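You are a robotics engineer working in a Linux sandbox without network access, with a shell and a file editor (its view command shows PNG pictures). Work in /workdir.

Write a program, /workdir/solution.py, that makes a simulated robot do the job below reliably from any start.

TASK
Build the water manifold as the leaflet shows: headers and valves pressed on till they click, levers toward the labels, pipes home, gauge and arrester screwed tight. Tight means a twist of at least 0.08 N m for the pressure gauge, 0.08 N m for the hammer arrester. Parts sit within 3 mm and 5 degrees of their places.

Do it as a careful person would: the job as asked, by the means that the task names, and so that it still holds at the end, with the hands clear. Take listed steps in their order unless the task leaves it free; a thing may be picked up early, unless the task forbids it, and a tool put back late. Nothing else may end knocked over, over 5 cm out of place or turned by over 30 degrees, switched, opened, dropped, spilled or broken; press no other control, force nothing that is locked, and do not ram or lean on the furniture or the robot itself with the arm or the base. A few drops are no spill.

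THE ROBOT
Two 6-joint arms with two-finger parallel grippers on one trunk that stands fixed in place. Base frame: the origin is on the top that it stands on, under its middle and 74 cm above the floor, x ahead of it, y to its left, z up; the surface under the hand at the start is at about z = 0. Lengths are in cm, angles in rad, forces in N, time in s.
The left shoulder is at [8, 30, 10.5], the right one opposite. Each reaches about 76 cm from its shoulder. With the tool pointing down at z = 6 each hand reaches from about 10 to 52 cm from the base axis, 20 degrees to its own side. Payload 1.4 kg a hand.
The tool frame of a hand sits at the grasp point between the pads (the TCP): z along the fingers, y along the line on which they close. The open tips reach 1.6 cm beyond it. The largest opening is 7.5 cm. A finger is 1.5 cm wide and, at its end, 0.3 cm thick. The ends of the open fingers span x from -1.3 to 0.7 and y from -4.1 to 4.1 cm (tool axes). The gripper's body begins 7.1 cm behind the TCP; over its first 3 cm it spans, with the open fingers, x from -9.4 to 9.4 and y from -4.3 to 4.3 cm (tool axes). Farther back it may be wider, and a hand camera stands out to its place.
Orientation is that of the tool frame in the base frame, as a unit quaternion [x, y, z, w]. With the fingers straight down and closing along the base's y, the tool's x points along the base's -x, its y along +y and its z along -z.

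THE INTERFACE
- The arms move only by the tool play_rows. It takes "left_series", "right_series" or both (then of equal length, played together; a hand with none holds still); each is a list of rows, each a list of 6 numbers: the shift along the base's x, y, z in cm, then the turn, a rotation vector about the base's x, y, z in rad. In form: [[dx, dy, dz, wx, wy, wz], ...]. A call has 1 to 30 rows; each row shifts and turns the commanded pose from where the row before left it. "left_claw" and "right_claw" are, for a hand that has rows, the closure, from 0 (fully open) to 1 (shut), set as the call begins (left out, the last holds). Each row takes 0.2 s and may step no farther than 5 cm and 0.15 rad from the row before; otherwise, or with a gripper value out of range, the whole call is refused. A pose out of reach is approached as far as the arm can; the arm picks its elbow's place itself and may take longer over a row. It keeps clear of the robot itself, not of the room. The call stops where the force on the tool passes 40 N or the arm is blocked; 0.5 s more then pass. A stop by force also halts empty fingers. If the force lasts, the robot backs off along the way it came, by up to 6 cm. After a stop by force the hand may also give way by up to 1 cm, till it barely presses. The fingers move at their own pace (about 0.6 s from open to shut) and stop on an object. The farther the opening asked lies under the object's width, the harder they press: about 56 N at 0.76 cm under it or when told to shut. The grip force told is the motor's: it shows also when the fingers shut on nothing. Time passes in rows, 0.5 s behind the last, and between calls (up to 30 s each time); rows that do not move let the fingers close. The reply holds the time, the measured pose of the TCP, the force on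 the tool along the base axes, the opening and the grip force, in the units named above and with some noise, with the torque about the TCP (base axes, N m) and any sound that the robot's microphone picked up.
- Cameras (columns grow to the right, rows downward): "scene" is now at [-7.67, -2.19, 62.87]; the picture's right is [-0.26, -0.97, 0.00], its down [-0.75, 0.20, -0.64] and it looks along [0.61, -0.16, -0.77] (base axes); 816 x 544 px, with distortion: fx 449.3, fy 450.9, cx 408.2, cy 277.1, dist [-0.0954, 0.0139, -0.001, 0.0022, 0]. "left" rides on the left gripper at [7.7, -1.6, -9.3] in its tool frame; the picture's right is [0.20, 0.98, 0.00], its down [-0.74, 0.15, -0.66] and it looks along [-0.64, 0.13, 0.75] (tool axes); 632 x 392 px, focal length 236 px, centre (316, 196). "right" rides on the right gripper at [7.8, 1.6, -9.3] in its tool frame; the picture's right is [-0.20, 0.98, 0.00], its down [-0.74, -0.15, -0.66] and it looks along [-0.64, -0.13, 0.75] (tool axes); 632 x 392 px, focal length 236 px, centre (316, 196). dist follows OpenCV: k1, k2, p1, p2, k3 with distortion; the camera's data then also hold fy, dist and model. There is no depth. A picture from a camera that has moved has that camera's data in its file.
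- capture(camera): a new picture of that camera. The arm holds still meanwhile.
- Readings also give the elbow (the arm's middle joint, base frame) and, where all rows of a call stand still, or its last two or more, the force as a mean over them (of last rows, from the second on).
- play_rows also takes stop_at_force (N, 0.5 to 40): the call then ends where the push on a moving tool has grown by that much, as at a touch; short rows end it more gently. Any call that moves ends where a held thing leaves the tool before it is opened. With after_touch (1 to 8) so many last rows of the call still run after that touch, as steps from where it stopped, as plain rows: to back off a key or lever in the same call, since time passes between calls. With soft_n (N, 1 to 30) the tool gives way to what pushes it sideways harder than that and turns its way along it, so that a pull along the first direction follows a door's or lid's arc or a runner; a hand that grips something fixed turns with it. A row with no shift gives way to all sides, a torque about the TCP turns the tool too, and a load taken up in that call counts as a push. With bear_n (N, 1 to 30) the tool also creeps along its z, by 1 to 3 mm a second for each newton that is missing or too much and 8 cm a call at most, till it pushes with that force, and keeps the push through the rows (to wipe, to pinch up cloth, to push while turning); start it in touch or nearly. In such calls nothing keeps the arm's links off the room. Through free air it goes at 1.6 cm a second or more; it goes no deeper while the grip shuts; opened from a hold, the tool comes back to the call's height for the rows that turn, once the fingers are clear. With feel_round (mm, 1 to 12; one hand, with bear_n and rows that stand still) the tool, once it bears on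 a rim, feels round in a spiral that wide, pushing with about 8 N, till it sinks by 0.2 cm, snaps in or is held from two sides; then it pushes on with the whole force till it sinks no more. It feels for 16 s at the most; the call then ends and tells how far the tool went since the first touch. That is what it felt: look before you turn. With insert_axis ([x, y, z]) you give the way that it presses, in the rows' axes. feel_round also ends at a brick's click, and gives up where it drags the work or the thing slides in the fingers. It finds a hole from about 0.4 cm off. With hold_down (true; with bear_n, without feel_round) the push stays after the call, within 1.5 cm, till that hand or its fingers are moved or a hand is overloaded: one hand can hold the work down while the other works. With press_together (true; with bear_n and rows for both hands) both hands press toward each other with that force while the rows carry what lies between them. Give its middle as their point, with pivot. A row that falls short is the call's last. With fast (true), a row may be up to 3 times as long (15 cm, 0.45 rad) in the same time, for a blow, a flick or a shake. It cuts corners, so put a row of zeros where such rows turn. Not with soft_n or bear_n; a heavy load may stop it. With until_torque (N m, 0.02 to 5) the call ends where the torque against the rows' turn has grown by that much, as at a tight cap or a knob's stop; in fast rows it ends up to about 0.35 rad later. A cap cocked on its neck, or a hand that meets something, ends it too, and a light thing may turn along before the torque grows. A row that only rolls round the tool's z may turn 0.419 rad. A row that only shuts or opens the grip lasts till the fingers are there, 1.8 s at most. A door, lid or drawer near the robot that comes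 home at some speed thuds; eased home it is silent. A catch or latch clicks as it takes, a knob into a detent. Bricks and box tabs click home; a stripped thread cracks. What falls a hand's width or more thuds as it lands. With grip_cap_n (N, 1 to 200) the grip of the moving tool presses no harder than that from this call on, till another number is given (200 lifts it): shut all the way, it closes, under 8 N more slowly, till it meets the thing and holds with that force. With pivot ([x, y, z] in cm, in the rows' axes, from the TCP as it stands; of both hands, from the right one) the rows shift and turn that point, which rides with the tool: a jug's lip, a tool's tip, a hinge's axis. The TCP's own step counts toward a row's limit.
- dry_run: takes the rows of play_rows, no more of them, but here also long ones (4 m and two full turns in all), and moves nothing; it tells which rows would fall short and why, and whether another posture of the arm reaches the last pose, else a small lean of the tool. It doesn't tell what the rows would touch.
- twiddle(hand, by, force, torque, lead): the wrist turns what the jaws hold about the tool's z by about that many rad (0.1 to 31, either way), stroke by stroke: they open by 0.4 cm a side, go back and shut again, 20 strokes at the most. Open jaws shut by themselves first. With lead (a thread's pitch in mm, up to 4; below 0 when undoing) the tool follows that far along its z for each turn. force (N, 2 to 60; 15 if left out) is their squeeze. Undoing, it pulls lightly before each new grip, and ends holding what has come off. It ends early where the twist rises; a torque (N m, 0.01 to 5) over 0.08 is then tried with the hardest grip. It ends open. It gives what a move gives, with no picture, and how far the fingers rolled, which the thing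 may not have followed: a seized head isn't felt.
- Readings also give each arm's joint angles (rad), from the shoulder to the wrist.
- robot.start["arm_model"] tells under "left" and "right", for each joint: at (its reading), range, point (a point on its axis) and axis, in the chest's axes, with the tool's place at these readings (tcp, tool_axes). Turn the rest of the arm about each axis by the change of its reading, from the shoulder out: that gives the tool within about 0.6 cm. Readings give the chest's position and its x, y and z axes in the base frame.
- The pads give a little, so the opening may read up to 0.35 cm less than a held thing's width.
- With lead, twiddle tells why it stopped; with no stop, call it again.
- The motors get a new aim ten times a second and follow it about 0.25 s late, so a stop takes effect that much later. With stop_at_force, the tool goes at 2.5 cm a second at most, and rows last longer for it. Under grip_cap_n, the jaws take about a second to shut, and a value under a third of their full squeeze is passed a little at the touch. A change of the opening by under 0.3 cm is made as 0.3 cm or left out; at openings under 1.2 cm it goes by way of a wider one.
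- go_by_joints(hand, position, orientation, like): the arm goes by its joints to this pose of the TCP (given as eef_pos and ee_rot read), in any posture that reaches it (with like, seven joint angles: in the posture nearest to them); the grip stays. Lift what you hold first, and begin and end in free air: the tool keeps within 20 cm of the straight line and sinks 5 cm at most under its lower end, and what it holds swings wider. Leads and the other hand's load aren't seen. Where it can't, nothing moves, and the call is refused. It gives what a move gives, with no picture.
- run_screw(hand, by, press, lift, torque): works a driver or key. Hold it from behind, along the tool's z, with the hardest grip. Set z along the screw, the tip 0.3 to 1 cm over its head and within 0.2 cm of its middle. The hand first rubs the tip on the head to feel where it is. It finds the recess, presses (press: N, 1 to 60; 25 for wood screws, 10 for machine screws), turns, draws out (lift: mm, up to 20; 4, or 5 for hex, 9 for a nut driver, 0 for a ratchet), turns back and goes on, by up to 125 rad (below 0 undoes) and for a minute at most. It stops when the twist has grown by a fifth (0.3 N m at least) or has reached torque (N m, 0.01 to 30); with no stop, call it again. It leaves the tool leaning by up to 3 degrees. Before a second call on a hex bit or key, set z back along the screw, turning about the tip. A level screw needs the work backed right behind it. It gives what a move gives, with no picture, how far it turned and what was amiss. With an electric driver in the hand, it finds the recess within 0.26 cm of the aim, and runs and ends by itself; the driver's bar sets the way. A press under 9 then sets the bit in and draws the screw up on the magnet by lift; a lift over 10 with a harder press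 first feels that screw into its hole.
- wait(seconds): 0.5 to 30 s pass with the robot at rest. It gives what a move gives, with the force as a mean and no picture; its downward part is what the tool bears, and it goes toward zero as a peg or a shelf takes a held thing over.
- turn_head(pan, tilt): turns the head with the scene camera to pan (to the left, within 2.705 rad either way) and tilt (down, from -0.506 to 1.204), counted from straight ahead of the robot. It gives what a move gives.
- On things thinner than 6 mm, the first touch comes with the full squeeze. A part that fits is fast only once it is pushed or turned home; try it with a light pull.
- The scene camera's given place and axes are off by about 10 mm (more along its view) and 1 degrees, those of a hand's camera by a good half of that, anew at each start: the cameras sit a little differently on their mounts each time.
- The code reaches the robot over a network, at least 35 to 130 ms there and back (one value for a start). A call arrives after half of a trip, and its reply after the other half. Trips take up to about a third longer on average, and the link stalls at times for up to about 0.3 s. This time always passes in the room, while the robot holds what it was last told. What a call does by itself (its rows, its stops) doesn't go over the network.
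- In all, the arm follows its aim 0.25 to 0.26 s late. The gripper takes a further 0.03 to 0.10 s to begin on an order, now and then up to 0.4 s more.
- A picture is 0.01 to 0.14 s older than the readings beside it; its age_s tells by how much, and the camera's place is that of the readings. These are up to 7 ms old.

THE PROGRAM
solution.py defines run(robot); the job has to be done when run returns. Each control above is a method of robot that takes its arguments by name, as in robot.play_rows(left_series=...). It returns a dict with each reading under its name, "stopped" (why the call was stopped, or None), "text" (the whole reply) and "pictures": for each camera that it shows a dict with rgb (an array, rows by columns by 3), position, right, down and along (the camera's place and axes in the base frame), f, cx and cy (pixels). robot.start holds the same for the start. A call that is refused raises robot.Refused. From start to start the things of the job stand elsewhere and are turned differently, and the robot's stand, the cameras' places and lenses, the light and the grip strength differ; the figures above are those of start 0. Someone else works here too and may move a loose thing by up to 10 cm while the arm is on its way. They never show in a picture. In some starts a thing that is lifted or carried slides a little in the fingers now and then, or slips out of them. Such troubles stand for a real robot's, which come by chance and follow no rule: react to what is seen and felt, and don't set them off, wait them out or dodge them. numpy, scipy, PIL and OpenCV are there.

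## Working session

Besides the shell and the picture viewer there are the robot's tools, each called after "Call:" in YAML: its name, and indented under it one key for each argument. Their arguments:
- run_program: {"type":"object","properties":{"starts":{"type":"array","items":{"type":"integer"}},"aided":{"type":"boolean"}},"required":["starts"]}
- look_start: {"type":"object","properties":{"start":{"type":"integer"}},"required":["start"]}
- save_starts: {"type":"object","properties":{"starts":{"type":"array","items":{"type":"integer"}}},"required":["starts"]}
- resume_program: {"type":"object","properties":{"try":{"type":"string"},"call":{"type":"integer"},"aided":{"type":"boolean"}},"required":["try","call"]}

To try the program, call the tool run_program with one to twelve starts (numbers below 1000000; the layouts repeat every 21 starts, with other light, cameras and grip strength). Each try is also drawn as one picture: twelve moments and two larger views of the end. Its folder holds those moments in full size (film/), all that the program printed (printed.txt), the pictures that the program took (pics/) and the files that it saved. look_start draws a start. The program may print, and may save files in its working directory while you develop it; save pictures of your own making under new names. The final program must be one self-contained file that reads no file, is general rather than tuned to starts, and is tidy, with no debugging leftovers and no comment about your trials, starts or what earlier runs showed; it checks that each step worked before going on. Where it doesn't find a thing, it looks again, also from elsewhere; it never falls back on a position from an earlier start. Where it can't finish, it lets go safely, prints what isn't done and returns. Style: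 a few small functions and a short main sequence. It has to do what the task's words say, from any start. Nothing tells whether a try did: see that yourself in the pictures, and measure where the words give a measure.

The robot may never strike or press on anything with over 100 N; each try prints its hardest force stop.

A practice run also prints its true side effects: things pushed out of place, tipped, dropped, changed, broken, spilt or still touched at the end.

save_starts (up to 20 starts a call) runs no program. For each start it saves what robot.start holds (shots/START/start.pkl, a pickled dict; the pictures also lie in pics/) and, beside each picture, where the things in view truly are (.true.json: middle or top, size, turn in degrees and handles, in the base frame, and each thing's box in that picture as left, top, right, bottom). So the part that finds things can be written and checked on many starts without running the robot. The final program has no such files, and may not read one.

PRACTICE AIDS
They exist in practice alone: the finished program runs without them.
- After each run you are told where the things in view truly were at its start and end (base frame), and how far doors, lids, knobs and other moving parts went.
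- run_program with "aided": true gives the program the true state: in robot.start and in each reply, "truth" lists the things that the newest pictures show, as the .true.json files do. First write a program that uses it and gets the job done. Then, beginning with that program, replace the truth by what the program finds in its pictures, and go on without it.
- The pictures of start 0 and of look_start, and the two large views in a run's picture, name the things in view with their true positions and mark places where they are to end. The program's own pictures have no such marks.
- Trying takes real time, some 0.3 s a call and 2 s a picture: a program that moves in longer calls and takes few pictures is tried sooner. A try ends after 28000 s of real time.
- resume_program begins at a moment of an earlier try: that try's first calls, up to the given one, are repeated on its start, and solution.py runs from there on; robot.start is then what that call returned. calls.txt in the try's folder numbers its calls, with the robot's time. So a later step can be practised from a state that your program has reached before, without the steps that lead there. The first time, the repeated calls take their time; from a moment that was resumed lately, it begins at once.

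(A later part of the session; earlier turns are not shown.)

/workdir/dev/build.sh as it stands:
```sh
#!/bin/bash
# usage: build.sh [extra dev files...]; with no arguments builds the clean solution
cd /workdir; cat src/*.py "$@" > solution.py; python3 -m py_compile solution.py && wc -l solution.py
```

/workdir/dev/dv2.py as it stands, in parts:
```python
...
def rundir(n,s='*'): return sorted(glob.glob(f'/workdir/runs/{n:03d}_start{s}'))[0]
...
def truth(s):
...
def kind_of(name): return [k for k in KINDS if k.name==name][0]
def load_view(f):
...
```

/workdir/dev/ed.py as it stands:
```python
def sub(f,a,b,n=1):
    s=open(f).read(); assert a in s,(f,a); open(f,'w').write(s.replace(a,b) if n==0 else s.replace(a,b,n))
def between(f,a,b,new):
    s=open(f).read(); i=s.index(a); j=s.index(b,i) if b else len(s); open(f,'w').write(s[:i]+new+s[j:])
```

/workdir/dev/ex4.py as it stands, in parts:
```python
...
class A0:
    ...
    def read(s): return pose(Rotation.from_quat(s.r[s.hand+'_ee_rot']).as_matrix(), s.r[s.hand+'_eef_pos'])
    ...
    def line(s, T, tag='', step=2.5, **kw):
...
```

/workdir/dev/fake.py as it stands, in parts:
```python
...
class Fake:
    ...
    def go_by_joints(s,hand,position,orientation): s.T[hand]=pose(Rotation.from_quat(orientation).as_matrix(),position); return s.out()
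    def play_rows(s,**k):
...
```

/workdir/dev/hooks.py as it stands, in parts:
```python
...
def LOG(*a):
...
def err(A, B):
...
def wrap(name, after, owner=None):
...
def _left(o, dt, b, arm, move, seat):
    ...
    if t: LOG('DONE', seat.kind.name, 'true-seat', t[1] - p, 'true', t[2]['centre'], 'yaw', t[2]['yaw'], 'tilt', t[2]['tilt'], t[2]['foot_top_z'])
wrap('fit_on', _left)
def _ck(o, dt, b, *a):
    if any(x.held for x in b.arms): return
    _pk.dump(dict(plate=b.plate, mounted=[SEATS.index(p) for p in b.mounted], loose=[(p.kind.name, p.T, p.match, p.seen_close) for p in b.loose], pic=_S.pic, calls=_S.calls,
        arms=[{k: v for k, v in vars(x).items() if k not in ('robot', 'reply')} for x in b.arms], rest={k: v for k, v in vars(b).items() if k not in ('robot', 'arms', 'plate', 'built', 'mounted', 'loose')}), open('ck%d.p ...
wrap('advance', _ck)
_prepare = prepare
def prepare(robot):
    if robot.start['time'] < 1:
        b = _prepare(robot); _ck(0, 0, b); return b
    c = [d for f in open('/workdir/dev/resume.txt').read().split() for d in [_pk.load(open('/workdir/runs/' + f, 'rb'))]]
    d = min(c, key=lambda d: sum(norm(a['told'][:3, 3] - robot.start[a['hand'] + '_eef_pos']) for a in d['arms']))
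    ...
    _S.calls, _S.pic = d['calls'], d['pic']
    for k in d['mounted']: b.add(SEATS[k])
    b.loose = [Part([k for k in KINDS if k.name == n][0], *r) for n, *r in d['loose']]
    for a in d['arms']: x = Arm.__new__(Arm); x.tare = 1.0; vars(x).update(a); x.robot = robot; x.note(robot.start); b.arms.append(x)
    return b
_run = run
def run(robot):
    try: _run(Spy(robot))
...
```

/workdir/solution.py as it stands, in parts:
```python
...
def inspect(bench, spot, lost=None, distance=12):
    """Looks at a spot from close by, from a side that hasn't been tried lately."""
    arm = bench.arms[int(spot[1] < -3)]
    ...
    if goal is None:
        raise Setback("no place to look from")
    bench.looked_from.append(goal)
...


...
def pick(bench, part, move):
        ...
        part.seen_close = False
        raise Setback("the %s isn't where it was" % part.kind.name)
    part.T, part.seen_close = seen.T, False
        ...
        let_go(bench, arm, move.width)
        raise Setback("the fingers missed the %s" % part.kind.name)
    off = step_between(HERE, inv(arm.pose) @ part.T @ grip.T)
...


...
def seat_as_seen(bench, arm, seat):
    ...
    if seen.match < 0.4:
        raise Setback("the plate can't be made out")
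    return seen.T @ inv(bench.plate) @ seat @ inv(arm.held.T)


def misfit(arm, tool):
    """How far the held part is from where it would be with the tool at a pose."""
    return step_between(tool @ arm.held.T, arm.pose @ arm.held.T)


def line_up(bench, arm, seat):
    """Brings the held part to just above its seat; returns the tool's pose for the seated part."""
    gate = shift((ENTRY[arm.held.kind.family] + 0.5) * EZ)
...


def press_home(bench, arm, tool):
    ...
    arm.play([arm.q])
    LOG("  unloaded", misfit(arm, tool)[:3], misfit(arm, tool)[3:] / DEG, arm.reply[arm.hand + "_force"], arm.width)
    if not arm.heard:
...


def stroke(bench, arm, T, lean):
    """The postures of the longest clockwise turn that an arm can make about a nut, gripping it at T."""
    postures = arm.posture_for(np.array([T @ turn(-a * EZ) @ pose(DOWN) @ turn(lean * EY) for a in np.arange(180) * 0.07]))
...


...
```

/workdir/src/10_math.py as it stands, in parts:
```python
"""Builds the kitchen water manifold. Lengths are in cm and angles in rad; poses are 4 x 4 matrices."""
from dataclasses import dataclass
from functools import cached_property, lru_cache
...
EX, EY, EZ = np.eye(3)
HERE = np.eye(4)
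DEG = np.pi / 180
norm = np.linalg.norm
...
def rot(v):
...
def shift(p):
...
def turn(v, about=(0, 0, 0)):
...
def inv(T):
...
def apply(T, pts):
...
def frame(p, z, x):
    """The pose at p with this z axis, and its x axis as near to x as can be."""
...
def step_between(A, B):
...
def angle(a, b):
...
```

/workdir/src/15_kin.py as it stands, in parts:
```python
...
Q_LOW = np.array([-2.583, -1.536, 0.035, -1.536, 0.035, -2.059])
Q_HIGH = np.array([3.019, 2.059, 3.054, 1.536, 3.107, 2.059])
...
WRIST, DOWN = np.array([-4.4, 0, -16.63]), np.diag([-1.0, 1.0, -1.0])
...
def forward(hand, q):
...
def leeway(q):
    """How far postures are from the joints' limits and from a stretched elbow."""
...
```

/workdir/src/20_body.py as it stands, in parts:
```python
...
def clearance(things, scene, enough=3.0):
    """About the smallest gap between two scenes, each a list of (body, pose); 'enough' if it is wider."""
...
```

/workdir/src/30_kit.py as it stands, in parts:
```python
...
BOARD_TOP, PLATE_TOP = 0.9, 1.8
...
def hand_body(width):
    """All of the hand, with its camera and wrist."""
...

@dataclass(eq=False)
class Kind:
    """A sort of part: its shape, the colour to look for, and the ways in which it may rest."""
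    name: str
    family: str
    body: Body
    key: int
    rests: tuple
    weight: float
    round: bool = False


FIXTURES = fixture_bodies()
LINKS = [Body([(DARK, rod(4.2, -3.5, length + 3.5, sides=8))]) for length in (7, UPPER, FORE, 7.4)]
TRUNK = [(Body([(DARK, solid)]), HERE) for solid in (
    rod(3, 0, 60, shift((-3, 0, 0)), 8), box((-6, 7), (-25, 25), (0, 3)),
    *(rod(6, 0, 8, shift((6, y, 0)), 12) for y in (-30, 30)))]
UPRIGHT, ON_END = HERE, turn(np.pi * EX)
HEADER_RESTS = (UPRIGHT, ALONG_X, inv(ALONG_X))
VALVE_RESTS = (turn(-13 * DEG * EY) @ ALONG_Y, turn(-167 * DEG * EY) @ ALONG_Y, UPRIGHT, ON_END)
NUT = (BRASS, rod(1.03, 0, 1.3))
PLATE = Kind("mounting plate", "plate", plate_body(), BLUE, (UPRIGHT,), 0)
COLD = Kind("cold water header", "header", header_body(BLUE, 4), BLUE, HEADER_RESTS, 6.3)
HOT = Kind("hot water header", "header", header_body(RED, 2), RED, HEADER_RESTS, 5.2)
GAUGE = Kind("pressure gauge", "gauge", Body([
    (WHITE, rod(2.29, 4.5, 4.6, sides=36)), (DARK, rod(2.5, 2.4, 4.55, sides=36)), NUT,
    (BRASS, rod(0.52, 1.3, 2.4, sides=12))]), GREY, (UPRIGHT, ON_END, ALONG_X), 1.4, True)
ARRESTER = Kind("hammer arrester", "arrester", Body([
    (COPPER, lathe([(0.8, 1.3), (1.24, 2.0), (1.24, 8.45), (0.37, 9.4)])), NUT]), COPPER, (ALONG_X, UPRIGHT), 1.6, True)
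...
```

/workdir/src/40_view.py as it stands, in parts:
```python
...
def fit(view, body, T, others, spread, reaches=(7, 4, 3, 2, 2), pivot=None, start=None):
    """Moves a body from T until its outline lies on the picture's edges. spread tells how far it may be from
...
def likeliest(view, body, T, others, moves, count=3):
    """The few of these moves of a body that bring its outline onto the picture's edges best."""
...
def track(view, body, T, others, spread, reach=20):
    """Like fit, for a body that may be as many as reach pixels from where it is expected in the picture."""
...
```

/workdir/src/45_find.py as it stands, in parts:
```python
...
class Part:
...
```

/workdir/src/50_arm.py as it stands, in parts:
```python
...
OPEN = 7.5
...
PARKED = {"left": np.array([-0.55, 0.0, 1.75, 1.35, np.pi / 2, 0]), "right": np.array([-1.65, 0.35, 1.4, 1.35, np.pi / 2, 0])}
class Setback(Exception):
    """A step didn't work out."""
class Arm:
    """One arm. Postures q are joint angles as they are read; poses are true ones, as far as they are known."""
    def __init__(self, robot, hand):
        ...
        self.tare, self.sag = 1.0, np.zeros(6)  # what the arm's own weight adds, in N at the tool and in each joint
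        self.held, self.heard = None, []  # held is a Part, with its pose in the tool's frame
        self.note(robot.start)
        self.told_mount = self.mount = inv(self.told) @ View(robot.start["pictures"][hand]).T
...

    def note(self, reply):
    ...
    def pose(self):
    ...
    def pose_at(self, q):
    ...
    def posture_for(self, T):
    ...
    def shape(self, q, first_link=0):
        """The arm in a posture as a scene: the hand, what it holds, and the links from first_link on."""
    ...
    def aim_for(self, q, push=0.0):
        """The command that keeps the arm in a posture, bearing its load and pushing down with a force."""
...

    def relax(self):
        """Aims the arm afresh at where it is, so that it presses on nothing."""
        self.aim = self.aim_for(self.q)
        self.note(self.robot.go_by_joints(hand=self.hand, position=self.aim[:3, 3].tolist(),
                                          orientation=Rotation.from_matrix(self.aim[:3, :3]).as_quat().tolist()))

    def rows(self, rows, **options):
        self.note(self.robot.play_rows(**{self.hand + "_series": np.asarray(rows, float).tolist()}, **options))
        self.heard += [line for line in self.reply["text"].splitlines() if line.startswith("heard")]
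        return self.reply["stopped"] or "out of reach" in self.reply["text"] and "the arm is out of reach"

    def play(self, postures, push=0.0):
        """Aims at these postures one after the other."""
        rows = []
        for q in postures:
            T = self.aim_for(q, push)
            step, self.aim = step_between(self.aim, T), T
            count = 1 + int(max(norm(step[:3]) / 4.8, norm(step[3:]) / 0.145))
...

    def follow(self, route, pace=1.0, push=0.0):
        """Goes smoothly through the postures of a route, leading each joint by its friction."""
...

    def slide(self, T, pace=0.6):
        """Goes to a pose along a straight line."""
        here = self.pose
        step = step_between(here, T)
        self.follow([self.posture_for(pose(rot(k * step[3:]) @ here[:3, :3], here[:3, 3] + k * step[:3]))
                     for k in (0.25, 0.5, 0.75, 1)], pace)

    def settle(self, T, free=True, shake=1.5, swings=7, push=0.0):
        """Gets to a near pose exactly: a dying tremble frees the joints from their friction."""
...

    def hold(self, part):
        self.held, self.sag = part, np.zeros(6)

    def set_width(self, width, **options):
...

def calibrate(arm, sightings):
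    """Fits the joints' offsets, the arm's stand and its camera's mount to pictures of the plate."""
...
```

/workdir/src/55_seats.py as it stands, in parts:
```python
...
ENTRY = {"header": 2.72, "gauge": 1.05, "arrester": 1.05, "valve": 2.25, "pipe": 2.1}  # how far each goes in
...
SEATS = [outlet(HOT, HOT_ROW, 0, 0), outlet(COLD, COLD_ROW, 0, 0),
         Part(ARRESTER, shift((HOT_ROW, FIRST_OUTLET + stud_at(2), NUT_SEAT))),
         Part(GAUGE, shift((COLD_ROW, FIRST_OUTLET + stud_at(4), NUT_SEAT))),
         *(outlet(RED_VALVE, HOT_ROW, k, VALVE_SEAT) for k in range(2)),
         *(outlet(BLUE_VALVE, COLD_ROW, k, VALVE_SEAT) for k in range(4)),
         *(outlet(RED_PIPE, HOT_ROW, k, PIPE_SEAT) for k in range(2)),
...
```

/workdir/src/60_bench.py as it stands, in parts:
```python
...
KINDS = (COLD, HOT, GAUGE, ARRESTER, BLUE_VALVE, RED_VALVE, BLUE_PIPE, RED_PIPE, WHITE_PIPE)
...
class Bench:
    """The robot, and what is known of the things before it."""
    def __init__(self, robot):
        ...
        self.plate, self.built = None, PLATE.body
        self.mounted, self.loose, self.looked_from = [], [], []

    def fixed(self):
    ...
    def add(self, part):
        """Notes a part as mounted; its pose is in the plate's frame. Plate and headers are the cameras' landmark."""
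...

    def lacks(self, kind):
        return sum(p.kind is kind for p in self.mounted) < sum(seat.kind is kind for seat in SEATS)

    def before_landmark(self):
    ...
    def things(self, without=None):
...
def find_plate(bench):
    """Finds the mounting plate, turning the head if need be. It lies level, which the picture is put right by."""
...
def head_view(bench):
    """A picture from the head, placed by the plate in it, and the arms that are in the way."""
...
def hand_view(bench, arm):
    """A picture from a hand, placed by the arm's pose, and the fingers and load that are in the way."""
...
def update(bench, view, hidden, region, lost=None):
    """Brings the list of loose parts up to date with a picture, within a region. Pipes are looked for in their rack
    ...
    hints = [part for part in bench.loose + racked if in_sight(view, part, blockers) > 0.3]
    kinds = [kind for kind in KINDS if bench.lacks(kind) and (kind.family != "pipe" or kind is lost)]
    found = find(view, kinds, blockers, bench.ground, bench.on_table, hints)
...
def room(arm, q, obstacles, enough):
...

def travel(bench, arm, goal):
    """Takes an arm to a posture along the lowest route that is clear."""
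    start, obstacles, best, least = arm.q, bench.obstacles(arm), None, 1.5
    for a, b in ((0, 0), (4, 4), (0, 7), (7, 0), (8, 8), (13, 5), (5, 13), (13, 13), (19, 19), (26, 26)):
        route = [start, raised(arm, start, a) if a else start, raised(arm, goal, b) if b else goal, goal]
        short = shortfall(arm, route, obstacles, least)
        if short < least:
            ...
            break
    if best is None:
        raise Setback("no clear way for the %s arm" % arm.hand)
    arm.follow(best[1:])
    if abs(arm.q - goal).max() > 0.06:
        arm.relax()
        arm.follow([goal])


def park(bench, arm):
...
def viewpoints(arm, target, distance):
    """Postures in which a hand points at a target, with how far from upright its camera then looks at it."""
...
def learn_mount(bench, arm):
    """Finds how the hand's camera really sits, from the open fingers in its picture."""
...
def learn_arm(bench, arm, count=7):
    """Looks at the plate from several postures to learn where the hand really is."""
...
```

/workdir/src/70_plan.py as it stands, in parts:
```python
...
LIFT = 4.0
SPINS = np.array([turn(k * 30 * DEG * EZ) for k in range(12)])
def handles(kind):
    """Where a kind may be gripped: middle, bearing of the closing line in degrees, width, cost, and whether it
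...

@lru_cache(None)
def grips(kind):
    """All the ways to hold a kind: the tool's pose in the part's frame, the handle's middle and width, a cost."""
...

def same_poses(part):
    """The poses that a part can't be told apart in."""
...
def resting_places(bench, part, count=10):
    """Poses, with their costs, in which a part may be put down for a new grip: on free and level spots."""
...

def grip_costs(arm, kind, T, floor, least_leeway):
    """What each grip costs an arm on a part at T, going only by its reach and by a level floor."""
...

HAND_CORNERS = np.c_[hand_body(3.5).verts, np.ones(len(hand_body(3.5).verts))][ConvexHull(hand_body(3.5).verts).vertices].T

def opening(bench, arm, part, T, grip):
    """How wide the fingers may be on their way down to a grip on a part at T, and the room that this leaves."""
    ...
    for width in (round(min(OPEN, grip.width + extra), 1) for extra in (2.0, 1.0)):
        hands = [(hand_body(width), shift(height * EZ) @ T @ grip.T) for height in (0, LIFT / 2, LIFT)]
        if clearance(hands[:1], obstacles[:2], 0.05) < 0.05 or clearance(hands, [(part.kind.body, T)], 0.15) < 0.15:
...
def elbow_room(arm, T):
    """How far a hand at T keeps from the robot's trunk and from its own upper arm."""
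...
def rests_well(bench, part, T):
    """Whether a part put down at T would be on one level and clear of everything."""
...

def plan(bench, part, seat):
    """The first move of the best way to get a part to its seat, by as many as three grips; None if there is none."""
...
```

```bash
cd /workdir; cat > dev/p2.py <<'E'
exec(open('/workdir/dev/dv2.py').read())
for s in (0,2,6,13,20):
    X=load_view(rundir(9,s)+'/view032.pkl'); b=X.b; b.loose=[]
    for n in (5,14,16,17,27,28,29,30,31,32):
        Y=load_view(rundir(9,s)+'/view%03d.pkl'%n); c=None if n==5 else apply(Y.arm.pose,(-1,0,12))
        update(b,Y.v,Y.hid,(lambda p:np.ones(len(p),bool)) if n==5 else (lambda p:norm(p[:,:2]-c[:2],axis=1)<12))
    for p in b.loose:
        if p.kind.family=='pipe': continue
        T=inv(X.W)@p.T; m=apply(T,p.kind.body.mid)
        t=min((t for t in truth(s) if t['name']==p.kind.name),key=lambda t:norm(m-t['centre']))
        hd=lambda v:int(np.degrees(np.arctan2(v[1],v[0])))
        print(s,p.kind.name[:8],t['centre'],(m-t['centre']).round(1),'yaw',t['yaw'],'tilt',t['tilt'],'| x',hd(T[:3,0]),T[2,0].round(2),'y',hd(T[:3,1]),T[2,1].round(2),'z',hd(T[:3,2]),T[2,2].round(2))
E
python3 dev/p2.py
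```

```text
0 red leve [40.3, -55.6, 1.7] [-0.1 -0.3 -0.2] yaw -135.0 tilt 79 | x 5 0.28 y 37 -0.95 z 98 0.16
0 red leve [34.4, -41.4, 2.0] [ 0.  -0.1  0.1] yaw -19.0 tilt 90 | x 161 0.31 y 163 -0.95 z -108 0.01
0 blue lev [21.6, -54.6, 1.7] [-0.3 -0.2 -0. ] yaw -124.0 tilt 81 | x -67 -0.01 y 28 -0.99 z 21 0.13
0 blue lev [14.7, -55.0, 1.1] [-0.2 -0.2 -0. ] yaw 141.0 tilt 90 | x -38 0.23 y -39 -0.97 z 51 -0.0
0 blue lev [31.3, -34.0, 4.3] [-0.   0.1  0. ] yaw -90.0 tilt 0 | x 0 0.01 y 89 -0.01 z 129 1.0
0 hot wate [36.1, 20.5, 3.7] [0.  0.5 0.2] yaw 0.0 tilt 0 | x 90 -0.02 y -179 -0.02 z 124 1.0
0 hammer a [40.2, 27.1, 2.2] [-0.1  0.3  0. ] yaw -16.0 tilt 90 | x -46 -1.0 y 164 -0.04 z 74 -0.02
0 pressure [22.3, 29.5, 3.2] [-0.3  0.3  0. ] yaw -96.0 tilt 0 | x 3 0.04 y 93 0.0 z -175 1.0
0 cold wat [36.1, 13.5, 3.7] [-0.4  0.2  0.3] yaw 0.0 tilt 0 | x 90 -0.0 y -179 -0.02 z 172 1.0
0 blue lev [16.9, -18.8, 1.6] [-0.1 -0.1 -0.1] yaw -99.0 tilt 99 | x 116 0.26 y 84 -0.95 z -155 -0.16Traceback (most recent call last):
  File "/workdir/dev/p2.py", line 3, in <module>
    X=load_view(rundir(9,s)+'/view032.pkl'); b=X.b; b.loose=[]
  File "<string>", line 31, in load_view
FileNotFoundError: [Errno 2] No such file or directory: '/workdir/runs/009_start2/view032.pkl'
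```

```bash
cd /workdir; cp -r src src_bak1; python3 - <<'E'
exec(open('dev/ed.py').read())
sub('src/10_math.py','from dataclasses import dataclass','from dataclasses import dataclass, replace')
# ---- arm
f='src/50_arm.py'
sub(f,'''        self.held, self.heard = None, []  # held is a Part, with its pose in the tool's frame
''','''        self.held = self.grip = None  # held is a Part, with its pose in the tool's frame
        self.clicked, self.shunned = False, []  # shunned are postures in which something went wrong
''')
between(f,'    def relax(self):','    def play(self','''    def relax(self):
        """Aims the arm afresh at where it is, so that it presses on nothing."""
        self.aim = self.aim_for(self.q)
        try:
            self.note(self.robot.go_by_joints(hand=self.hand, position=self.aim[:3, 3].tolist(),
                                              orientation=Rotation.from_matrix(self.aim[:3, :3]).as_quat().tolist()))
        except self.robot.Refused:
            self.aim = self.told

    def rows(self, rows, **options):
        """Plays rows; returns why they were cut short, if they were."""
        self.note(self.robot.play_rows(**{self.hand + "_series": np.asarray(rows, float).tolist()}, **options))
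        text = self.reply["text"]
        self.clicked |= any("snap" in line or "click" in line for line in text.splitlines() if line.startswith("heard"))
        return self.reply["stopped"] or "out of reach" in text and "the arm is out of reach"

''')
sub(f,'''    def slide(self, T, pace=0.6):
        """Goes to a pose along a straight line."""
        here = self.pose
        step = step_between(here, T)
        self.follow([self.posture_for(pose(rot(k * step[3:]) @ here[:3, :3], here[:3, 3] + k * step[:3]))
                     for k in (0.25, 0.5, 0.75, 1)], pace)
''','''    def slide(self, T):
        """Goes to a pose along a straight line, as far as that is within reach."""
        here = self.pose
        step = step_between(here, T)
        route = [self.posture_for(pose(rot(k * step[3:]) @ here[:3, :3], here[:3, 3] + k * step[:3])) for k in np.arange(1, 6) / 5]
        self.follow([np.clip(q, Q_LOW + 0.02, Q_HIGH - 0.02) for q in route if not np.isnan(q).any()], 0.6)
''')
sub(f,'''    def hold(self, part):
        self.held, self.sag = part, np.zeros(6)
''','''    def hold(self, part, grip=None):
        self.held, self.grip, self.sag = part, grip, np.zeros(6)
''')
sub(f,'''def calibrate(arm''','''def backed(T, distance):
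    """Tool poses drawn back upward, square to the line on which the fingers close."""
    up, back = EZ - T[..., 2:3, 1] * T[..., :3, 1], np.array(T)
    back[..., :3, 3] += distance * up / norm(up, axis=-1, keepdims=True)
    return back


def calibrate(arm''')
# ---- bench
f='src/60_bench.py'
sub(f,'self.mounted, self.loose, self.looked_from = [], [], []','''self.mounted, self.loose, self.looked_from = [], [], []
        self.slack = {}  # nuts that are on their studs but not tight, and how far each has been turned''')
sub(f,'''    def lacks(self, kind):
        return sum(p.kind is kind for p in self.mounted) < sum(seat.kind is kind for seat in SEATS)
''','''    def done(self, seat):
        return seat in self.mounted and seat not in self.slack

    def needs(self, kind):
        return sum(seat.kind is kind and seat not in self.mounted for seat in SEATS)

    def misses(self, kind):
        return sum(part.kind is kind for part in self.loose) < self.needs(kind)
''')
sub(f,'bench.lacks(kind)','bench.needs(kind)')
sub(f,'''    if best is None:
        raise Setback("no clear way for the %s arm" % arm.hand)
    arm.follow(best[1:])
    if abs(arm.q - goal).max() > 0.06:
        arm.relax()
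        arm.follow([goal])
''','''    arm.shunned.append(goal)
    if best is None:
        raise Setback("no clear way for the %s arm" % arm.hand)
    arm.follow(best[1:])
    if abs(arm.q - goal).max() > 0.06:
        arm.relax()
        arm.follow([goal])
    arm.shunned.pop()
''')
sub(f,'''        travel(bench, arm, goal)
        view, hand = hand_view(bench, arm)
        others = hand''','''        try:
            travel(bench, arm, goal)
        except Setback:
            continue
        view, hand = hand_view(bench, arm)
        others = hand''')
# ---- plan
f='src/70_plan.py'
between(f,'@lru_cache(None)\ndef grips','def same_poses','''@dataclass
class Grip:
    """A way to hold a part: the tool's pose in the part's frame, and the handle's middle and width."""
    T: np.ndarray
    middle: tuple
    width: float
    cost: float
    fits: bool


@lru_cache(None)
def grips(kind):
    found = []
    for (middle, bearing, width, cost, fits), flip, lean, depth in product(
            handles(kind), (1, -1), range(-180, 180, 10), (-0.4, 0.3, 0.8)):
        y = flip * rot(bearing * DEG * EZ)[:, 0]
        z = rot(lean * DEG * y) @ -EZ
        T = frame(middle - depth * z, z, np.cross(y, z))
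        if clearance([(hand_body(round(width + 0.5, 1)), T)], [(kind.body, HERE)], 0.1) >= 0.1:
            found.append(Grip(T, middle, width, cost + 0.4 * (depth + 0.4), fits and abs(lean) <= 45))
    return found


''')
between(f,'def grip_costs','HAND_CORNERS = ','''def reach_costs(arm, tools, floor, least_leeway):
    """What each of these tool poses costs an arm, going only by its reach and by a level floor."""
    tilt, slope = np.arccos(np.clip(-tools[:, 2, 2], -1, 1)), abs(tools[:, 2, 1])
    ok = (tilt < 62 * DEG) & (slope < 0.6) & ((tools[:, 2] @ HAND_CORNERS).min(1) > floor - 0.05)
    at, above = arm.posture_for(tools[ok]), arm.posture_for(backed(tools[ok], LIFT))
    spare = np.minimum(leeway(at), leeway(above) + 0.03)
    shun = sum(np.maximum(2 - 4 * norm(above - q, axis=1), 0) for q in arm.shunned)
    cost = np.full(len(tools), np.inf, np.float32)
    cost[ok] = np.where(spare > least_leeway, 5 * np.maximum(0.25 - spare, 0) + shun, np.inf)
    return cost + 0.6 * (tilt / (45 * DEG)) ** 2 + 3 * slope ** 2


''')
sub(f,'shift(height * EZ) @ T @ grip.T) for height','backed(T @ grip.T, height)) for height')
between(f,'def plan(bench',None,'''def plan(bench, part, seat, holder=None):
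    """The first move of the best way to get a part to its seat, by as many as three grips; None if there is none.
    With a holder, the way begins with that arm's grip, and may end at a resting place if it has to."""
    kind = part.kind
    starts, ends = [part.T] if holder else same_poses(part), same_poses(Part(kind, bench.plate @ seat.T))[:len(SPINS)]
    places = [(T, 0) for T in starts] + resting_places(bench, part) + [(T, 0) for T in ends]
    number = np.arange(len(places))
    is_start, is_end = number < len(starts), number >= len(places) - len(ends)
    floors = np.where(is_end, PLATE_TOP, [apply(T, kind.body.verts)[:, 2].min() for T, _ in places])
    margins = np.where(is_start | is_end, 0.07, 0.15)
    choices = [(arm, grips(kind), margins) for arm in bench.arms]
    if holder:
        choices.append((holder, [replace(holder.grip, T=inv(holder.held.T))], margins / 2))
    ways, columns = [(arm, grip) for arm, some, _ in choices for grip in some], []
    for arm, some, least in choices:
        tools = np.array([grip.T for grip in some])
        columns.append([reach_costs(arm, T @ tools, floor, m) + extra / 2 for (T, extra), floor, m in zip(places, floors, least)])
    cost = np.float32(np.hstack(columns) + [grip.cost / 2 for _, grip in ways])
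    cost[np.ix_(is_end, [not grip.fits for _, grip in ways])] = np.inf
    finish, widths = np.float32(np.where(is_end, 0, np.where(is_start, np.inf, 50 if holder else np.inf))), {}
    if holder:
        cost[0], cost[0, -1], widths[0, len(ways) - 1] = np.inf, 0, holder.width
    for _ in range(600):
        moves = cheapest_moves(cost, is_start, finish)
        unchecked = [(p, g) for a, g, b in moves for p in (a, b) if (p, g) not in widths]
        if not unchecked:
            return next((SimpleNamespace(arm=ways[g][0], grip=ways[g][1], start=places[a][0], goal=places[b][0], final=is_end[b],
                                         width=widths[a, g], release=widths[b, g], cost=cost[a, g], steps=len(moves)) for a, g, b in moves), None)
        for p, g in unchecked:
            (arm, grip), T = ways[g], places[p][0]
            if not (is_start[p] or is_end[p] or rests_well(bench, part, T)):
                cost[p] = np.inf
                break
            widths[p, g], gap = opening(bench, arm, part, T, grip)
            cramp = 3.5 - elbow_room(arm, T @ grip.T)
            cost[p, g] += 0.8 * (1 - gap) + 0.3 * cramp ** 2 if widths[p, g] and cramp < 3.5 else np.inf
    return None


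def cheapest_moves(cost, is_start, finish):
    """The cheapest chain of (place, grip, next place); cost has a row for each place, and finish is the cost of ending there."""
    onward, tables = finish, []
    for _ in range(3):
        by_grip = (cost[np.isfinite(onward)] + onward[np.isfinite(onward), None]).min(0)
        tables.append((onward, by_grip))
        from_place = (cost + by_grip).min(1) + 2
        onward = np.where(is_start, np.inf, np.minimum(finish, from_place))
    place, moves = np.argmin(np.where(is_start, from_place, np.inf)), []
    left = from_place[place] if is_start[place] else np.inf
    while left < finish[place]:
        onward, by_grip = tables.pop()
        grip = np.argmin(cost[place] + by_grip)
        moves.append((place, grip, np.argmin(cost[:, grip] + onward)))
        place = moves[-1][2]
        left = onward[place]
    return moves
''')
E
cat > src/80_steps.py <<'E'
# ---------------------------------------------------------------- looking for parts

LOOKOUTS = [(x, y, -PLATE_TOP) for x, ys in ((-16, (-4, -24, -44)), (7, (-44, -26, -4, 18, 38)), (-16, (38, 18))) for y in ys]


def anywhere(pts):
    return np.ones(len(pts), bool)


def take_turn(bench, arm):
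    park(bench, bench.arms[arm is bench.arms[0]])


def survey(bench, lost=None):
    for arm in bench.arms:
        park(bench, arm)
    update(bench, *head_view(bench), anywhere, lost)


def inspect(bench, spot, lost=None, distance=12):
    """Looks at a spot from close by, from a side that hasn't been tried lately."""
    arm = bench.arms[int(spot[1] < -3)]
    take_turn(bench, arm)
    if arm.width < OPEN - 0.3:
        arm.set_width(OPEN)
    postures, slant = viewpoints(arm, spot, distance)
    cost = slant + 0.2 * norm(postures - arm.q, axis=1)
    for q in bench.looked_from[-4:] + arm.shunned:
        cost += np.maximum(0.8 - norm(postures - q, axis=1), 0)
    obstacles = bench.obstacles(arm)
    goal = next((q for q in postures[np.argsort(cost)] if room(arm, q, obstacles, 2.5) >= 2.5), None)
    if goal is None:
        raise Setback("no place to look from")
    bench.looked_from.append(goal)
    travel(bench, arm, goal)
    for part in update(bench, *hand_view(bench, arm), lambda pts: norm((pts - spot)[:, :2], axis=1) < distance + 2, lost):
        part.seen_close = norm((part.place - spot)[:2]) < 8 and part.match > 0.45


def search(bench, kinds, near=None):
    """Looks all over the table with the hands' cameras, until no part of these kinds is missing."""
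    spots = list(apply(bench.plate, LOOKOUTS))
    if near is not None:
        spots = [near * (1, 1, 0) + 2 * EZ] + sorted(spots, key=lambda spot: norm(spot - near))
    for spot in spots:
        missing = [kind for kind in kinds if bench.misses(kind)]
        if not missing:
            return
        try:
            inspect(bench, spot, missing[0], 17)
        except Setback:
            continue


# ---------------------------------------------------------------- picking up and putting down

SLIPS = np.array([shift((x, 0, z)) @ turn(a * DEG * EY) for x, z, a in product(
    np.arange(-1.2, 1.3, 0.2), np.arange(-1.2, 1.7, 0.2), range(-21, 22, 3))])


def pick(bench, part, move):
    arm, grip, body = move.arm, move.grip, part.kind.body
    take_turn(bench, arm)
    arm.set_width(move.width)
    above, part.seen_close = arm.posture_for(backed(move.start @ grip.T, LIFT)), False
    travel(bench, arm, above)
    view, hand = hand_view(bench, arm)
    seen = track(view, body, move.start, bench.things(part) + hand, (0.5, 0.5, 0.05, 0.03, 0.03, 0.1))
    moved = step_between(move.start @ shift(grip.middle), seen.T @ shift(grip.middle))
    LOG("  pre", seen.match, moved[:3], moved[3:] / DEG)
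    arm.shunned.append(above)
    if seen.match < 0.45 or norm(moved[:3]) > 1.2 or norm(moved[3:]) > 0.25:
        raise Setback("the %s isn't where it was" % part.kind.name)
    part.T = seen.T
    try:
        arm.slide(backed(part.T @ grip.T, 0.3))
        arm.settle(part.T @ grip.T, False, 1.2, 4)
        arm.set_width(0)
        if abs(arm.width - grip.width + 0.1) > 0.5:
            raise Setback("the fingers missed the %s" % part.kind.name)
    except Setback:
        let_go(arm, move.width)
        raise
    off = step_between(HERE, inv(arm.pose) @ part.T @ grip.T)
    bench.loose.remove(part)
    arm.shunned.pop()
    arm.hold(Part(part.kind, shift(off[:3] * (1, 0, 1)) @ turn(off[4] * EY) @ inv(grip.T)), grip)
    arm.slide(backed(arm.pose, LIFT))


def look_at_load(bench, arm):
    """Sees how the part sits in the fingers now; it may have slid and turned between the pads. Returns the picture."""
    view, hand = hand_view(bench, arm)
    held, camera, fingers, fits = arm.held, view.T, [(hand[0][0], HERE)], []
    view.T = arm.mount
    for pitch in (0, 35, -35, 70, -70):
        guess = turn(pitch * DEG * EY) @ held.T
        fits += [fit(view, held.kind.body, T, fingers, (0.15, 0.03, 0.15, 0.015, 0.025, 0.03), pivot=np.zeros(3))
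                 for T in [guess] + likeliest(view, held.kind.body, guess, fingers, SLIPS)]
        seen = max(fits, key=lambda f: f.match * min(f.count, 40) / 40 + 0.08 * (f is fits[0]))
        if seen.match > 0.45:
            break
    LOG("   load", [round(float(f.match), 2) for f in fits[:4]], len(fits), seen.match, seen.count, err(held.T, seen.T))
    view.T = camera
    if seen.match > 0.3:
        held.T = seen.T
    return view, [hand[0], arm.shape(arm.q)[1]], seen.match > 0.3


def let_go(arm, width):
    arm.hold(None)
    arm.play([arm.q])
    arm.set_width(width)
    arm.slide(backed(arm.pose, LIFT))


def put_down(bench, arm, move):
    travel(bench, arm, arm.posture_for(backed(move.goal @ move.grip.T, LIFT)))
    *_, sure = look_at_load(bench, arm)
    tool = move.goal @ inv(arm.held.T)
    arm.slide(backed(tool, 0.8))
    arm.settle(shift(-0.2 * EZ) @ tool, False, 1.2, 5, 1.0)
    bench.loose.append(Part(arm.held.kind, move.goal, seen_close=sure))
    let_go(arm, move.release)


# ---------------------------------------------------------------- fitting parts

NUT_GRIPS = {GAUGE: (4.1, OPEN, 25), ARRESTER: (3.8, 4.8, 55)}  # the tool's height, the opening and the squeeze
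TIGHT = 0.16  # N m beyond the arm's own friction: twice what is asked


def drift(bench, view, hand):
    """The move from where things are to where the arm, in its present posture, takes them to be."""
    seen = track(view, bench.built, bench.plate, hand + bench.before_landmark(), (0.3, 0.3, 0.3, 0.01, 0.01, 0.01), 12)
    if seen.match < 0.4:
        raise Setback("the plate can't be made out")
    return seen.T @ inv(bench.plate)


def seating_pose(bench, arm, goal):
    """The tool's pose that would bring the held part to goal, going by one picture of both."""
    view, hand, sure = look_at_load(bench, arm)
    if not sure:
        raise Setback("the %s can't be made out in the fingers" % arm.held.kind.name)
    return drift(bench, view, hand) @ goal @ inv(arm.held.T)


def misfit(arm, tool):
    """How far the held part is from where it would be with the tool at a pose."""
    return step_between(tool @ arm.held.T, arm.pose @ arm.held.T)


def line_up(bench, arm, goal):
    """Brings the held part to just above its seat; returns the tool's pose for the seated part."""
    gate = shift((ENTRY[arm.held.kind.family] + 0.5) * EZ)
    for _ in range(6):
        tool = seating_pose(bench, arm, goal)
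        off = misfit(arm, gate @ tool)
        LOG("  lineup", off[:3], off[3:] / DEG)
        if norm(off[:2]) < 0.1 and abs(off[2]) < 0.3 and norm(off[3:]) < 1.5 * DEG:
            break
        arm.settle(gate @ tool, True, 1.3, 5)
    if norm(off[:2]) > 0.35 or norm(off[3:]) > 4 * DEG:
        raise Setback("the %s can't be lined up" % arm.held.kind.name)
    return tool


def insert(bench, arm, goal):
    """Lowers the held part onto its seat, as far as it goes by itself; returns the tool's pose for the seated part."""
    tool, entry = line_up(bench, arm, goal), ENTRY[arm.held.kind.family]
    for height in (entry - 0.6, 0):
        arm.settle(shift(height * EZ) @ tool, False, 1.2, 5, 1.0)
    tool = seating_pose(bench, arm, goal)
    LOG("  down", misfit(arm, tool)[:3], misfit(arm, tool)[3:] / DEG, arm.reply[arm.hand + "_force"])
    if misfit(arm, tool)[2] > entry - 0.25:
        raise Setback("the %s didn't go in" % arm.held.kind.name)
    return tool


def press_home(arm, tool):
    """Presses harder and harder until the part clicks."""
    for push in (5, 10, 15, 20, 25, 30, 34, 37, 40, 43):
        if not arm.clicked:
            arm.settle(arm.pose if push > 5 else tool, False, 1.0, 2, push)
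            LOG("  press", push, misfit(arm, tool)[:3], misfit(arm, tool)[3:] / DEG, arm.reply[arm.hand + "_force"], arm.width)
    arm.play([arm.q])
    LOG("  unloaded", misfit(arm, tool)[:3], misfit(arm, tool)[3:] / DEG, arm.reply[arm.hand + "_force"], arm.width)
    if not arm.clicked:
        raise Setback("the %s didn't click" % arm.held.kind.name)


def height_seen(bench, arm, seat):
    """How far above its seat a part shows; infinite if it doesn't show there."""
    view, hand = hand_view(bench, arm)
    T = drift(bench, view, hand) @ bench.plate @ seat.T
    others = [(body, at) for body, at in bench.things() if norm(at - bench.plate @ seat.T) > 1e-6 or body is not seat.kind.body]
    fits = [fit(view, seat.kind.body, T, others + hand, (0.1, 0.1, 0.5, 0.02, 0.02, 0.05), start=shift(z * EZ) @ T) for z in (0, 0.6, 1.2)]
    seen = max(fits, key=lambda f: f.match)
    LOG("  seen", [round(float(f.match), 2) for f in fits], err(T, seen.T))
    return seen.T[2, 3] - T[2, 3] if seen.match > 0.3 else np.inf


def fit_on(bench, arm, move, seat):
    travel(bench, arm, arm.posture_for(backed(move.goal @ move.grip.T, LIFT)))
    arm.clicked = False
    try:
        tool = insert(bench, arm, move.goal)
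        if seat.kind not in NUT_GRIPS:
            press_home(arm, tool)
    except Setback:
        if not arm.clicked:
            arm.grip = replace(arm.grip, cost=arm.grip.cost + 4)
            arm.slide(backed(arm.pose, LIFT))
            raise
    let_go(arm, move.release)
    if height_seen(bench, arm, seat) > (1.0 if seat.kind in NUT_GRIPS else 0.6):
        LOG("NOT SEEN AT SEAT")
    bench.add(seat)
    if seat.kind in NUT_GRIPS:
        bench.slack[seat] = 0.0


def stroke(arm, T, lean):
    """The postures of the longest clockwise turn that an arm can make about a nut, gripping it at T."""
    postures = arm.posture_for(np.array([T @ turn(-a * EZ) @ pose(DOWN) @ turn(lean * EY) for a in np.arange(180) * 0.07]))
    ends = np.r_[-1, np.nonzero(leeway(postures) < 0.05)[0], len(postures)]
    k = np.diff(ends).argmax()
    return postures[ends[k] + 1:ends[k + 1]]


def twists(arm, segments, push):
    """Goes through the segments of a stroke, and gives the torque at the end of each."""
    for segment in segments:
        arm.follow(segment, 0.8, push)
        yield arm.reply[arm.hand + "_torque"][2]


def turn_down(bench, arm, seat, postures):
    """Turns a nut stroke by stroke until it is tight. The grip is such that it slips on a nut that is well tight."""
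    _, width, squeeze = NUT_GRIPS[seat.kind]
    segments = np.array_split(postures[1:], 1 + len(postures) // 11)
    idle, firm = list(twists(arm, segments, 0)), 0
    LOG("  idle", idle)
    for _ in range(12):
        arm.follow(postures[:1 + np.argmin(norm(postures - arm.q, axis=1))][::-1], 1.3)
        arm.set_width(0, grip_cap_n=squeeze)
        if arm.width < 1.5:
            raise Setback("the %s isn't on its stud" % seat.kind.name)
        for twist, friction, segment in zip(twists(arm, segments, 3.0), idle, segments):
            bench.slack[seat] += 0.07 * len(segment)
            firm = firm + 1 if twist > friction + TIGHT else 0
            LOG("  twist", twist, bench.slack[seat], arm.width)
            if firm == 2:
                return
        arm.play([arm.q])
        arm.set_width(width, grip_cap_n=200)
    raise Setback("the %s doesn't get tight" % seat.kind.name)


def screw_tight(bench, seat):
    height, width, _ = NUT_GRIPS[seat.kind]
    T = bench.plate @ seat.T @ shift(height * EZ)
    options = [(stroke(arm, T, lean * DEG), arm, abs(lean)) for arm in bench.arms for lean in (0, 8, -8)]
    postures, arm, _ = max(options, key=lambda option: len(option[0]) - 2 * option[2])
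    take_turn(bench, arm)
    arm.set_width(width)
    start = arm.pose_at(postures[0])
    travel(bench, arm, np.clip(arm.posture_for(backed(start, 7)), Q_LOW + 0.03, Q_HIGH - 0.03))
    try:
        arm.slide(start)
        turn_down(bench, arm, seat, postures)
    finally:
        arm.play([arm.q])
        arm.set_width(width, grip_cap_n=200)
        arm.slide(backed(arm.pose, 7))
    if height_seen(bench, arm, seat) > 0.4:
        LOG("NOT SEEN DOWN")
    del bench.slack[seat]


E
cat > src/90_main.py <<'E'
# ---------------------------------------------------------------- the job

def fetch(bench, seat):
    """Picks up a part for a seat, or does what must come first: finding one, or taking a close look at it."""
    if not any(part.kind is seat.kind for part in bench.loose):
        survey(bench, seat.kind)
        search(bench, [seat.kind])
    parts = sorted((p for p in bench.loose if p.kind is seat.kind), key=lambda p: (not p.seen_close, -p.T[2, 2] ** 2))
    for part in parts:
        if not part.seen_close:
            return inspect(bench, part.place, seat.kind if bench.misses(seat.kind) else None)
        move = plan(bench, part, seat)
        if move:
            return pick(bench, part, move)
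    for part in parts:
        part.seen_close = False
    search(bench, [seat.kind])
    raise Setback("no %s can be %s" % (seat.kind.name, "gripped" if parts else "found"))


def deliver(bench, arm, seat):
    """Fits the held part or puts it down for a better grip; if it has slipped out, finds it again."""
    kind, place = arm.held.kind, apply(arm.pose, arm.held.place)
    arm.set_width(0)
    if arm.width < 0.8:
        LOG("DROPPED", place)
        let_go(arm, OPEN)
        return search(bench, [kind], place)
    if not look_at_load(bench, arm)[-1]:
        arm.grip = replace(arm.grip, fits=False)
    move = plan(bench, Part(kind, arm.pose @ arm.held.T), seat, arm)
    if not move:
        raise Setback("no place for the %s" % kind.name)
    return fit_on(bench, arm, move, seat) if move.final else put_down(bench, arm, move)


def advance(bench, seat):
    """Does the next thing toward filling a seat."""
    for arm in bench.arms:
        if arm.held:
            return deliver(bench, arm, seat)
    return screw_tight(bench, seat) if seat in bench.slack else fetch(bench, seat)


def fill(bench, seat):
    for _ in range(24):
        try:
            advance(bench, seat)
        except (Setback, bench.robot.Refused) as trouble:
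            LOG("SETBACK", trouble)
        if bench.done(seat):
            return
    raise Setback("the %s can't be fitted" % seat.kind.name)


def prepare(robot):
    bench = Bench(robot)
    find_plate(bench)
    update(bench, *head_view(bench), anywhere)
    for arm in bench.arms:
        learn_mount(bench, arm)
    survey(bench)
    for arm in bench.arms:
        take_turn(bench, arm)
        learn_arm(bench, arm)
    search(bench, KINDS)
    return bench


def run(robot):
    bench = prepare(robot)
    for seat in SEATS:
        if not bench.done(seat):
            fill(bench, seat)
    for arm in bench.arms:
        park(bench, arm)
E
python3 - <<'E'
exec(open('/workdir/dev/ed.py').read())
f='/workdir/dev/hooks.py'
sub(f,"wrap('fit_on', _left)","wrap('fit_on', _left); wrap('screw_tight', lambda o, dt, b, seat: _left(o, dt, b, 0, 0, seat))")
sub(f,"rest={k: v for k, v in vars(b).items() if k not in ('robot', 'arms', 'plate', 'built', 'mounted', 'loose')})","slack={SEATS.index(k): v for k, v in b.slack.items()}, rest={k: v for k, v in vars(b).items() if k not in ('robot', 'arms', 'plate', 'built', 'mounted', 'loose', 'slack')})")
sub(f,"    for k in d['mounted']: b.add(SEATS[k])","    b.slack = {SEATS[k]: v for k, v in d['slack'].items()}\n    for k in d['mounted']: b.add(SEATS[k])")
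sub(f,"b = _prepare(robot); _ck(0, 0, b); return b","""b = _prepare(robot); LOG('STOCK', [k.name for k in KINDS if b.misses(k)], len(b.loose))
        for _ in range(10 * _os.path.exists('/workdir/dev/closeup')):
            c = [p for p in b.loose if not p.seen_close and p.kind.family not in ('pipe', 'header')]
            try: c and inspect(b, min(c, key=lambda p: norm(p.place - b.arms[1].pose[:3, 3])).place)
            except Setback as e: LOG('SETBACK', e)
        _ck(0, 0, b); return b""")
sub(f,"_run = run\n","""_fill = fill
def fill(b, seat):
    LOG('SEAT', SEATS.index(seat), seat.kind.name)
    try: _fill(b, seat)
    except Setback as e:
        LOG('GAVE UP', e); print('gave up', SEATS.index(seat))
        if any(a.held for a in b.arms) or seat.kind.family == 'header': raise
_run = run
""")
E
sed -i 's/for _ in range(24):/for _ in range(14):/' src/90_main.py
dev/build.sh dev/hooks.py; cat > dev/p1.py <<'E'
exec(open('/workdir/dev/dv2.py').read())
def desc(m,part=None):
    if not m: return 'NONE'
    T=m.start@m.grip.T; G=m.goal@m.grip.T
    return '%s steps %d h%s w%.1f/%.1f tilt %.0f->%.0f to %s up%.0f cost %.1f'%(m.arm.hand,m.steps,np.round(m.grip.middle,1),m.width,m.release,angle(T[:3,2],-EZ)/DEG,angle(G[:3,2],-EZ)/DEG,m.goal[:3,3].round(0),m.goal[2,2],m.cost)
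def load_ck(f):
    d=pickle.load(open(f,'rb')); b=Bench.__new__(Bench); vars(b).update(d['rest']); b.plate,b.mounted,b.arms,b.built,b.slack=d['plate'],[],[],PLATE.body,{}
    for k in d['mounted']: b.add(SEATS[k])
    b.loose=[Part(kind_of(n),*r) for n,*r in d['loose']]
    for a in d['arms']: x=Arm.__new__(Arm); x.shunned=[]; vars(x).update(a); x.told=forward(x.hand,PARKED[x.hand]); b.arms.append(x)
    return b
if __name__=='__main__':
    b=load_ck('/workdir/runs/013_start1/ck43.pkl')
    for seat in SEATS[:6]+SEATS[10:11]:
        c=[p for p in b.loose if p.kind is seat.kind]
        if not c: print(' no',seat.kind.name); b.add(seat); continue
        part=c[0]
        for i in range(4):
            t0=time.time(); m=plan(b,part,seat); print(' ',seat.kind.name[:12],part.place.round(0),desc(m,part),'cpu %.1f'%(time.time()-t0))
            if not m: break
            b.loose.remove(part); m.arm.hold(Part(part.kind,inv(m.grip.T)),m.grip); m.arm.width=m.grip.width
            t0=time.time(); m2=plan(b,Part(part.kind,shift(4*EZ)@m.start),seat,m.arm); print('     held',desc(m2),'cpu %.1f'%(time.time()-t0)); m.arm.hold(None)
            if m2.final: break
            part.T=m2.goal; b.loose.append(part)
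        b.add(seat)
E
python3 dev/p1.py
```

```text
1662 solution.py
  hot water he [37. 21.  4.] left steps 1 h[ 0.  -2.8  1.6] w4.8/4.8 tilt 20->20 to [44. -0.  2.] up1 cost 0.4 cpu 1.1
     held left steps 1 h[ 0.  -2.8  1.6] w2.8/4.8 tilt 20->20 to [44. -0.  2.] up1 cost 0.0 cpu 0.3
  cold water h [37. 14.  4.] left steps 1 h[ 0.  -8.2  1.6] w4.8/4.8 tilt 20->20 to [34. -0.  2.] up1 cost 0.4 cpu 1.9
     held left steps 1 h[ 0.  -8.2  1.6] w2.8/4.8 tilt 20->20 to [34. -0.  2.] up1 cost 0.0 cpu 0.4
  hammer arres [48. 32.  2.] left steps 3 h[0.  0.  4.8] w4.5/4.5 tilt 11->10 to [39. 25.  2.] up0 cost 0.3 cpu 1.3
     held left steps 3 h[0.  0.  4.8] w2.5/4.5 tilt 11->10 to [39. 25.  2.] up0 cost 0.0 cpu 1.2
  hammer arres [37. 21.  2.] left steps 2 h[0.  0.  4.8] w4.5/4.5 tilt 30->60 to [30. 15.  1.] up1 cost 0.6 cpu 0.9
     held left steps 2 h[0.  0.  4.8] w2.5/4.5 tilt 30->60 to [30. 15.  1.] up1 cost 0.0 cpu 0.4
  hammer arres [30. 15.  6.] right steps 1 h[0.  0.  4.8] w4.5/4.5 tilt 20->20 to [ 44. -12.   5.] up1 cost 0.1 cpu 0.2
     held right steps 1 h[0.  0.  4.8] w2.5/4.5 tilt 20->20 to [ 44. -12.   5.] up1 cost 0.0 cpu 0.2
  pressure gau [24. 29.  3.] left steps 2 h[0.  0.  3.5] w7.0/7.0 tilt 2->0 to [23. -9.  1.] up1 cost 0.0 cpu 0.3
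     held left steps 2 h[0.  0.  3.5] w5.0/7.0 tilt 2->0 to [23. -9.  1.] up1 cost 0.0 cpu 0.2
  pressure gau [23. -9.  3.] right steps 1 h[0.  0.  3.5] w7.0/7.0 tilt 0->0 to [ 34. -23.   5.] up1 cost 0.0 cpu 0.2
     held right steps 1 h[0.  0.  3.5] w5.0/7.0 tilt 0->0 to [ 34. -23.   5.] up1 cost 0.0 cpu 0.2
  red lever va [ 35. -42.   2.] right steps 3 h[-0.5 -0.1  4.9] w5.4/5.4 tilt 9->10 to [ 23. -24.   2.] up0 cost 1.0 cpu 2.8
     held right steps 3 h[-0.5 -0.1  4.9] w3.4/5.4 tilt 9->10 to [ 23. -24.   2.] up0 cost 0.0 cpu 1.8
  red lever va [ 23. -27.   2.] right steps 2 h[-0.5 -0.1  4.9] w5.4/5.4 tilt 30->60 to [24. -3.  1.] up1 cost 0.8 cpu 0.7
     held right steps 2 h[-0.5 -0.1  4.9] w3.4/5.4 tilt 30->60 to [24. -3.  1.] up1 cost 0.0 cpu 0.8
  red lever va [23. -3.  4.] left steps 1 h[0.  0.  5.4] w4.3/4.3 tilt 30->30 to [44. -0.  5.] up1 cost 0.3 cpu 0.4
     held left steps 1 h[0.  0.  5.4] w2.3/4.3 tilt 30->30 to [44. -0.  5.] up1 cost 0.0 cpu 0.5
  red lever va [ 48. -57.   1.] NONE cpu 0.4
  red plastic  [ 48. -40.   5.] right steps 1 h[0.  0.  5.6] w3.6/3.6 tilt 30->30 to [44. -0. 10.] up1 cost 0.3 cpu 0.4
     held right steps 1 h[0.  0.  5.6] w1.6/3.6 tilt 30->30 to [44. -0. 10.] up1 cost 0.0 cpu 0.3
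```

```bash
cd /workdir; python3 - <<'E'
exec(open('/workdir/dev/ed.py').read())
sub('dev/hooks.py',"    LOG('SEAT', SEATS.index(seat), seat.kind.name)\n","    LOG('SEAT', SEATS.index(seat), seat.kind.name)\n    if SEATS.index(seat) > 9 and SEATS[SEATS.index(seat) - 6] not in b.mounted: return\n")
E
touch dev/closeup; dev/build.sh dev/hooks.py
```

```text
1663 solution.py
```

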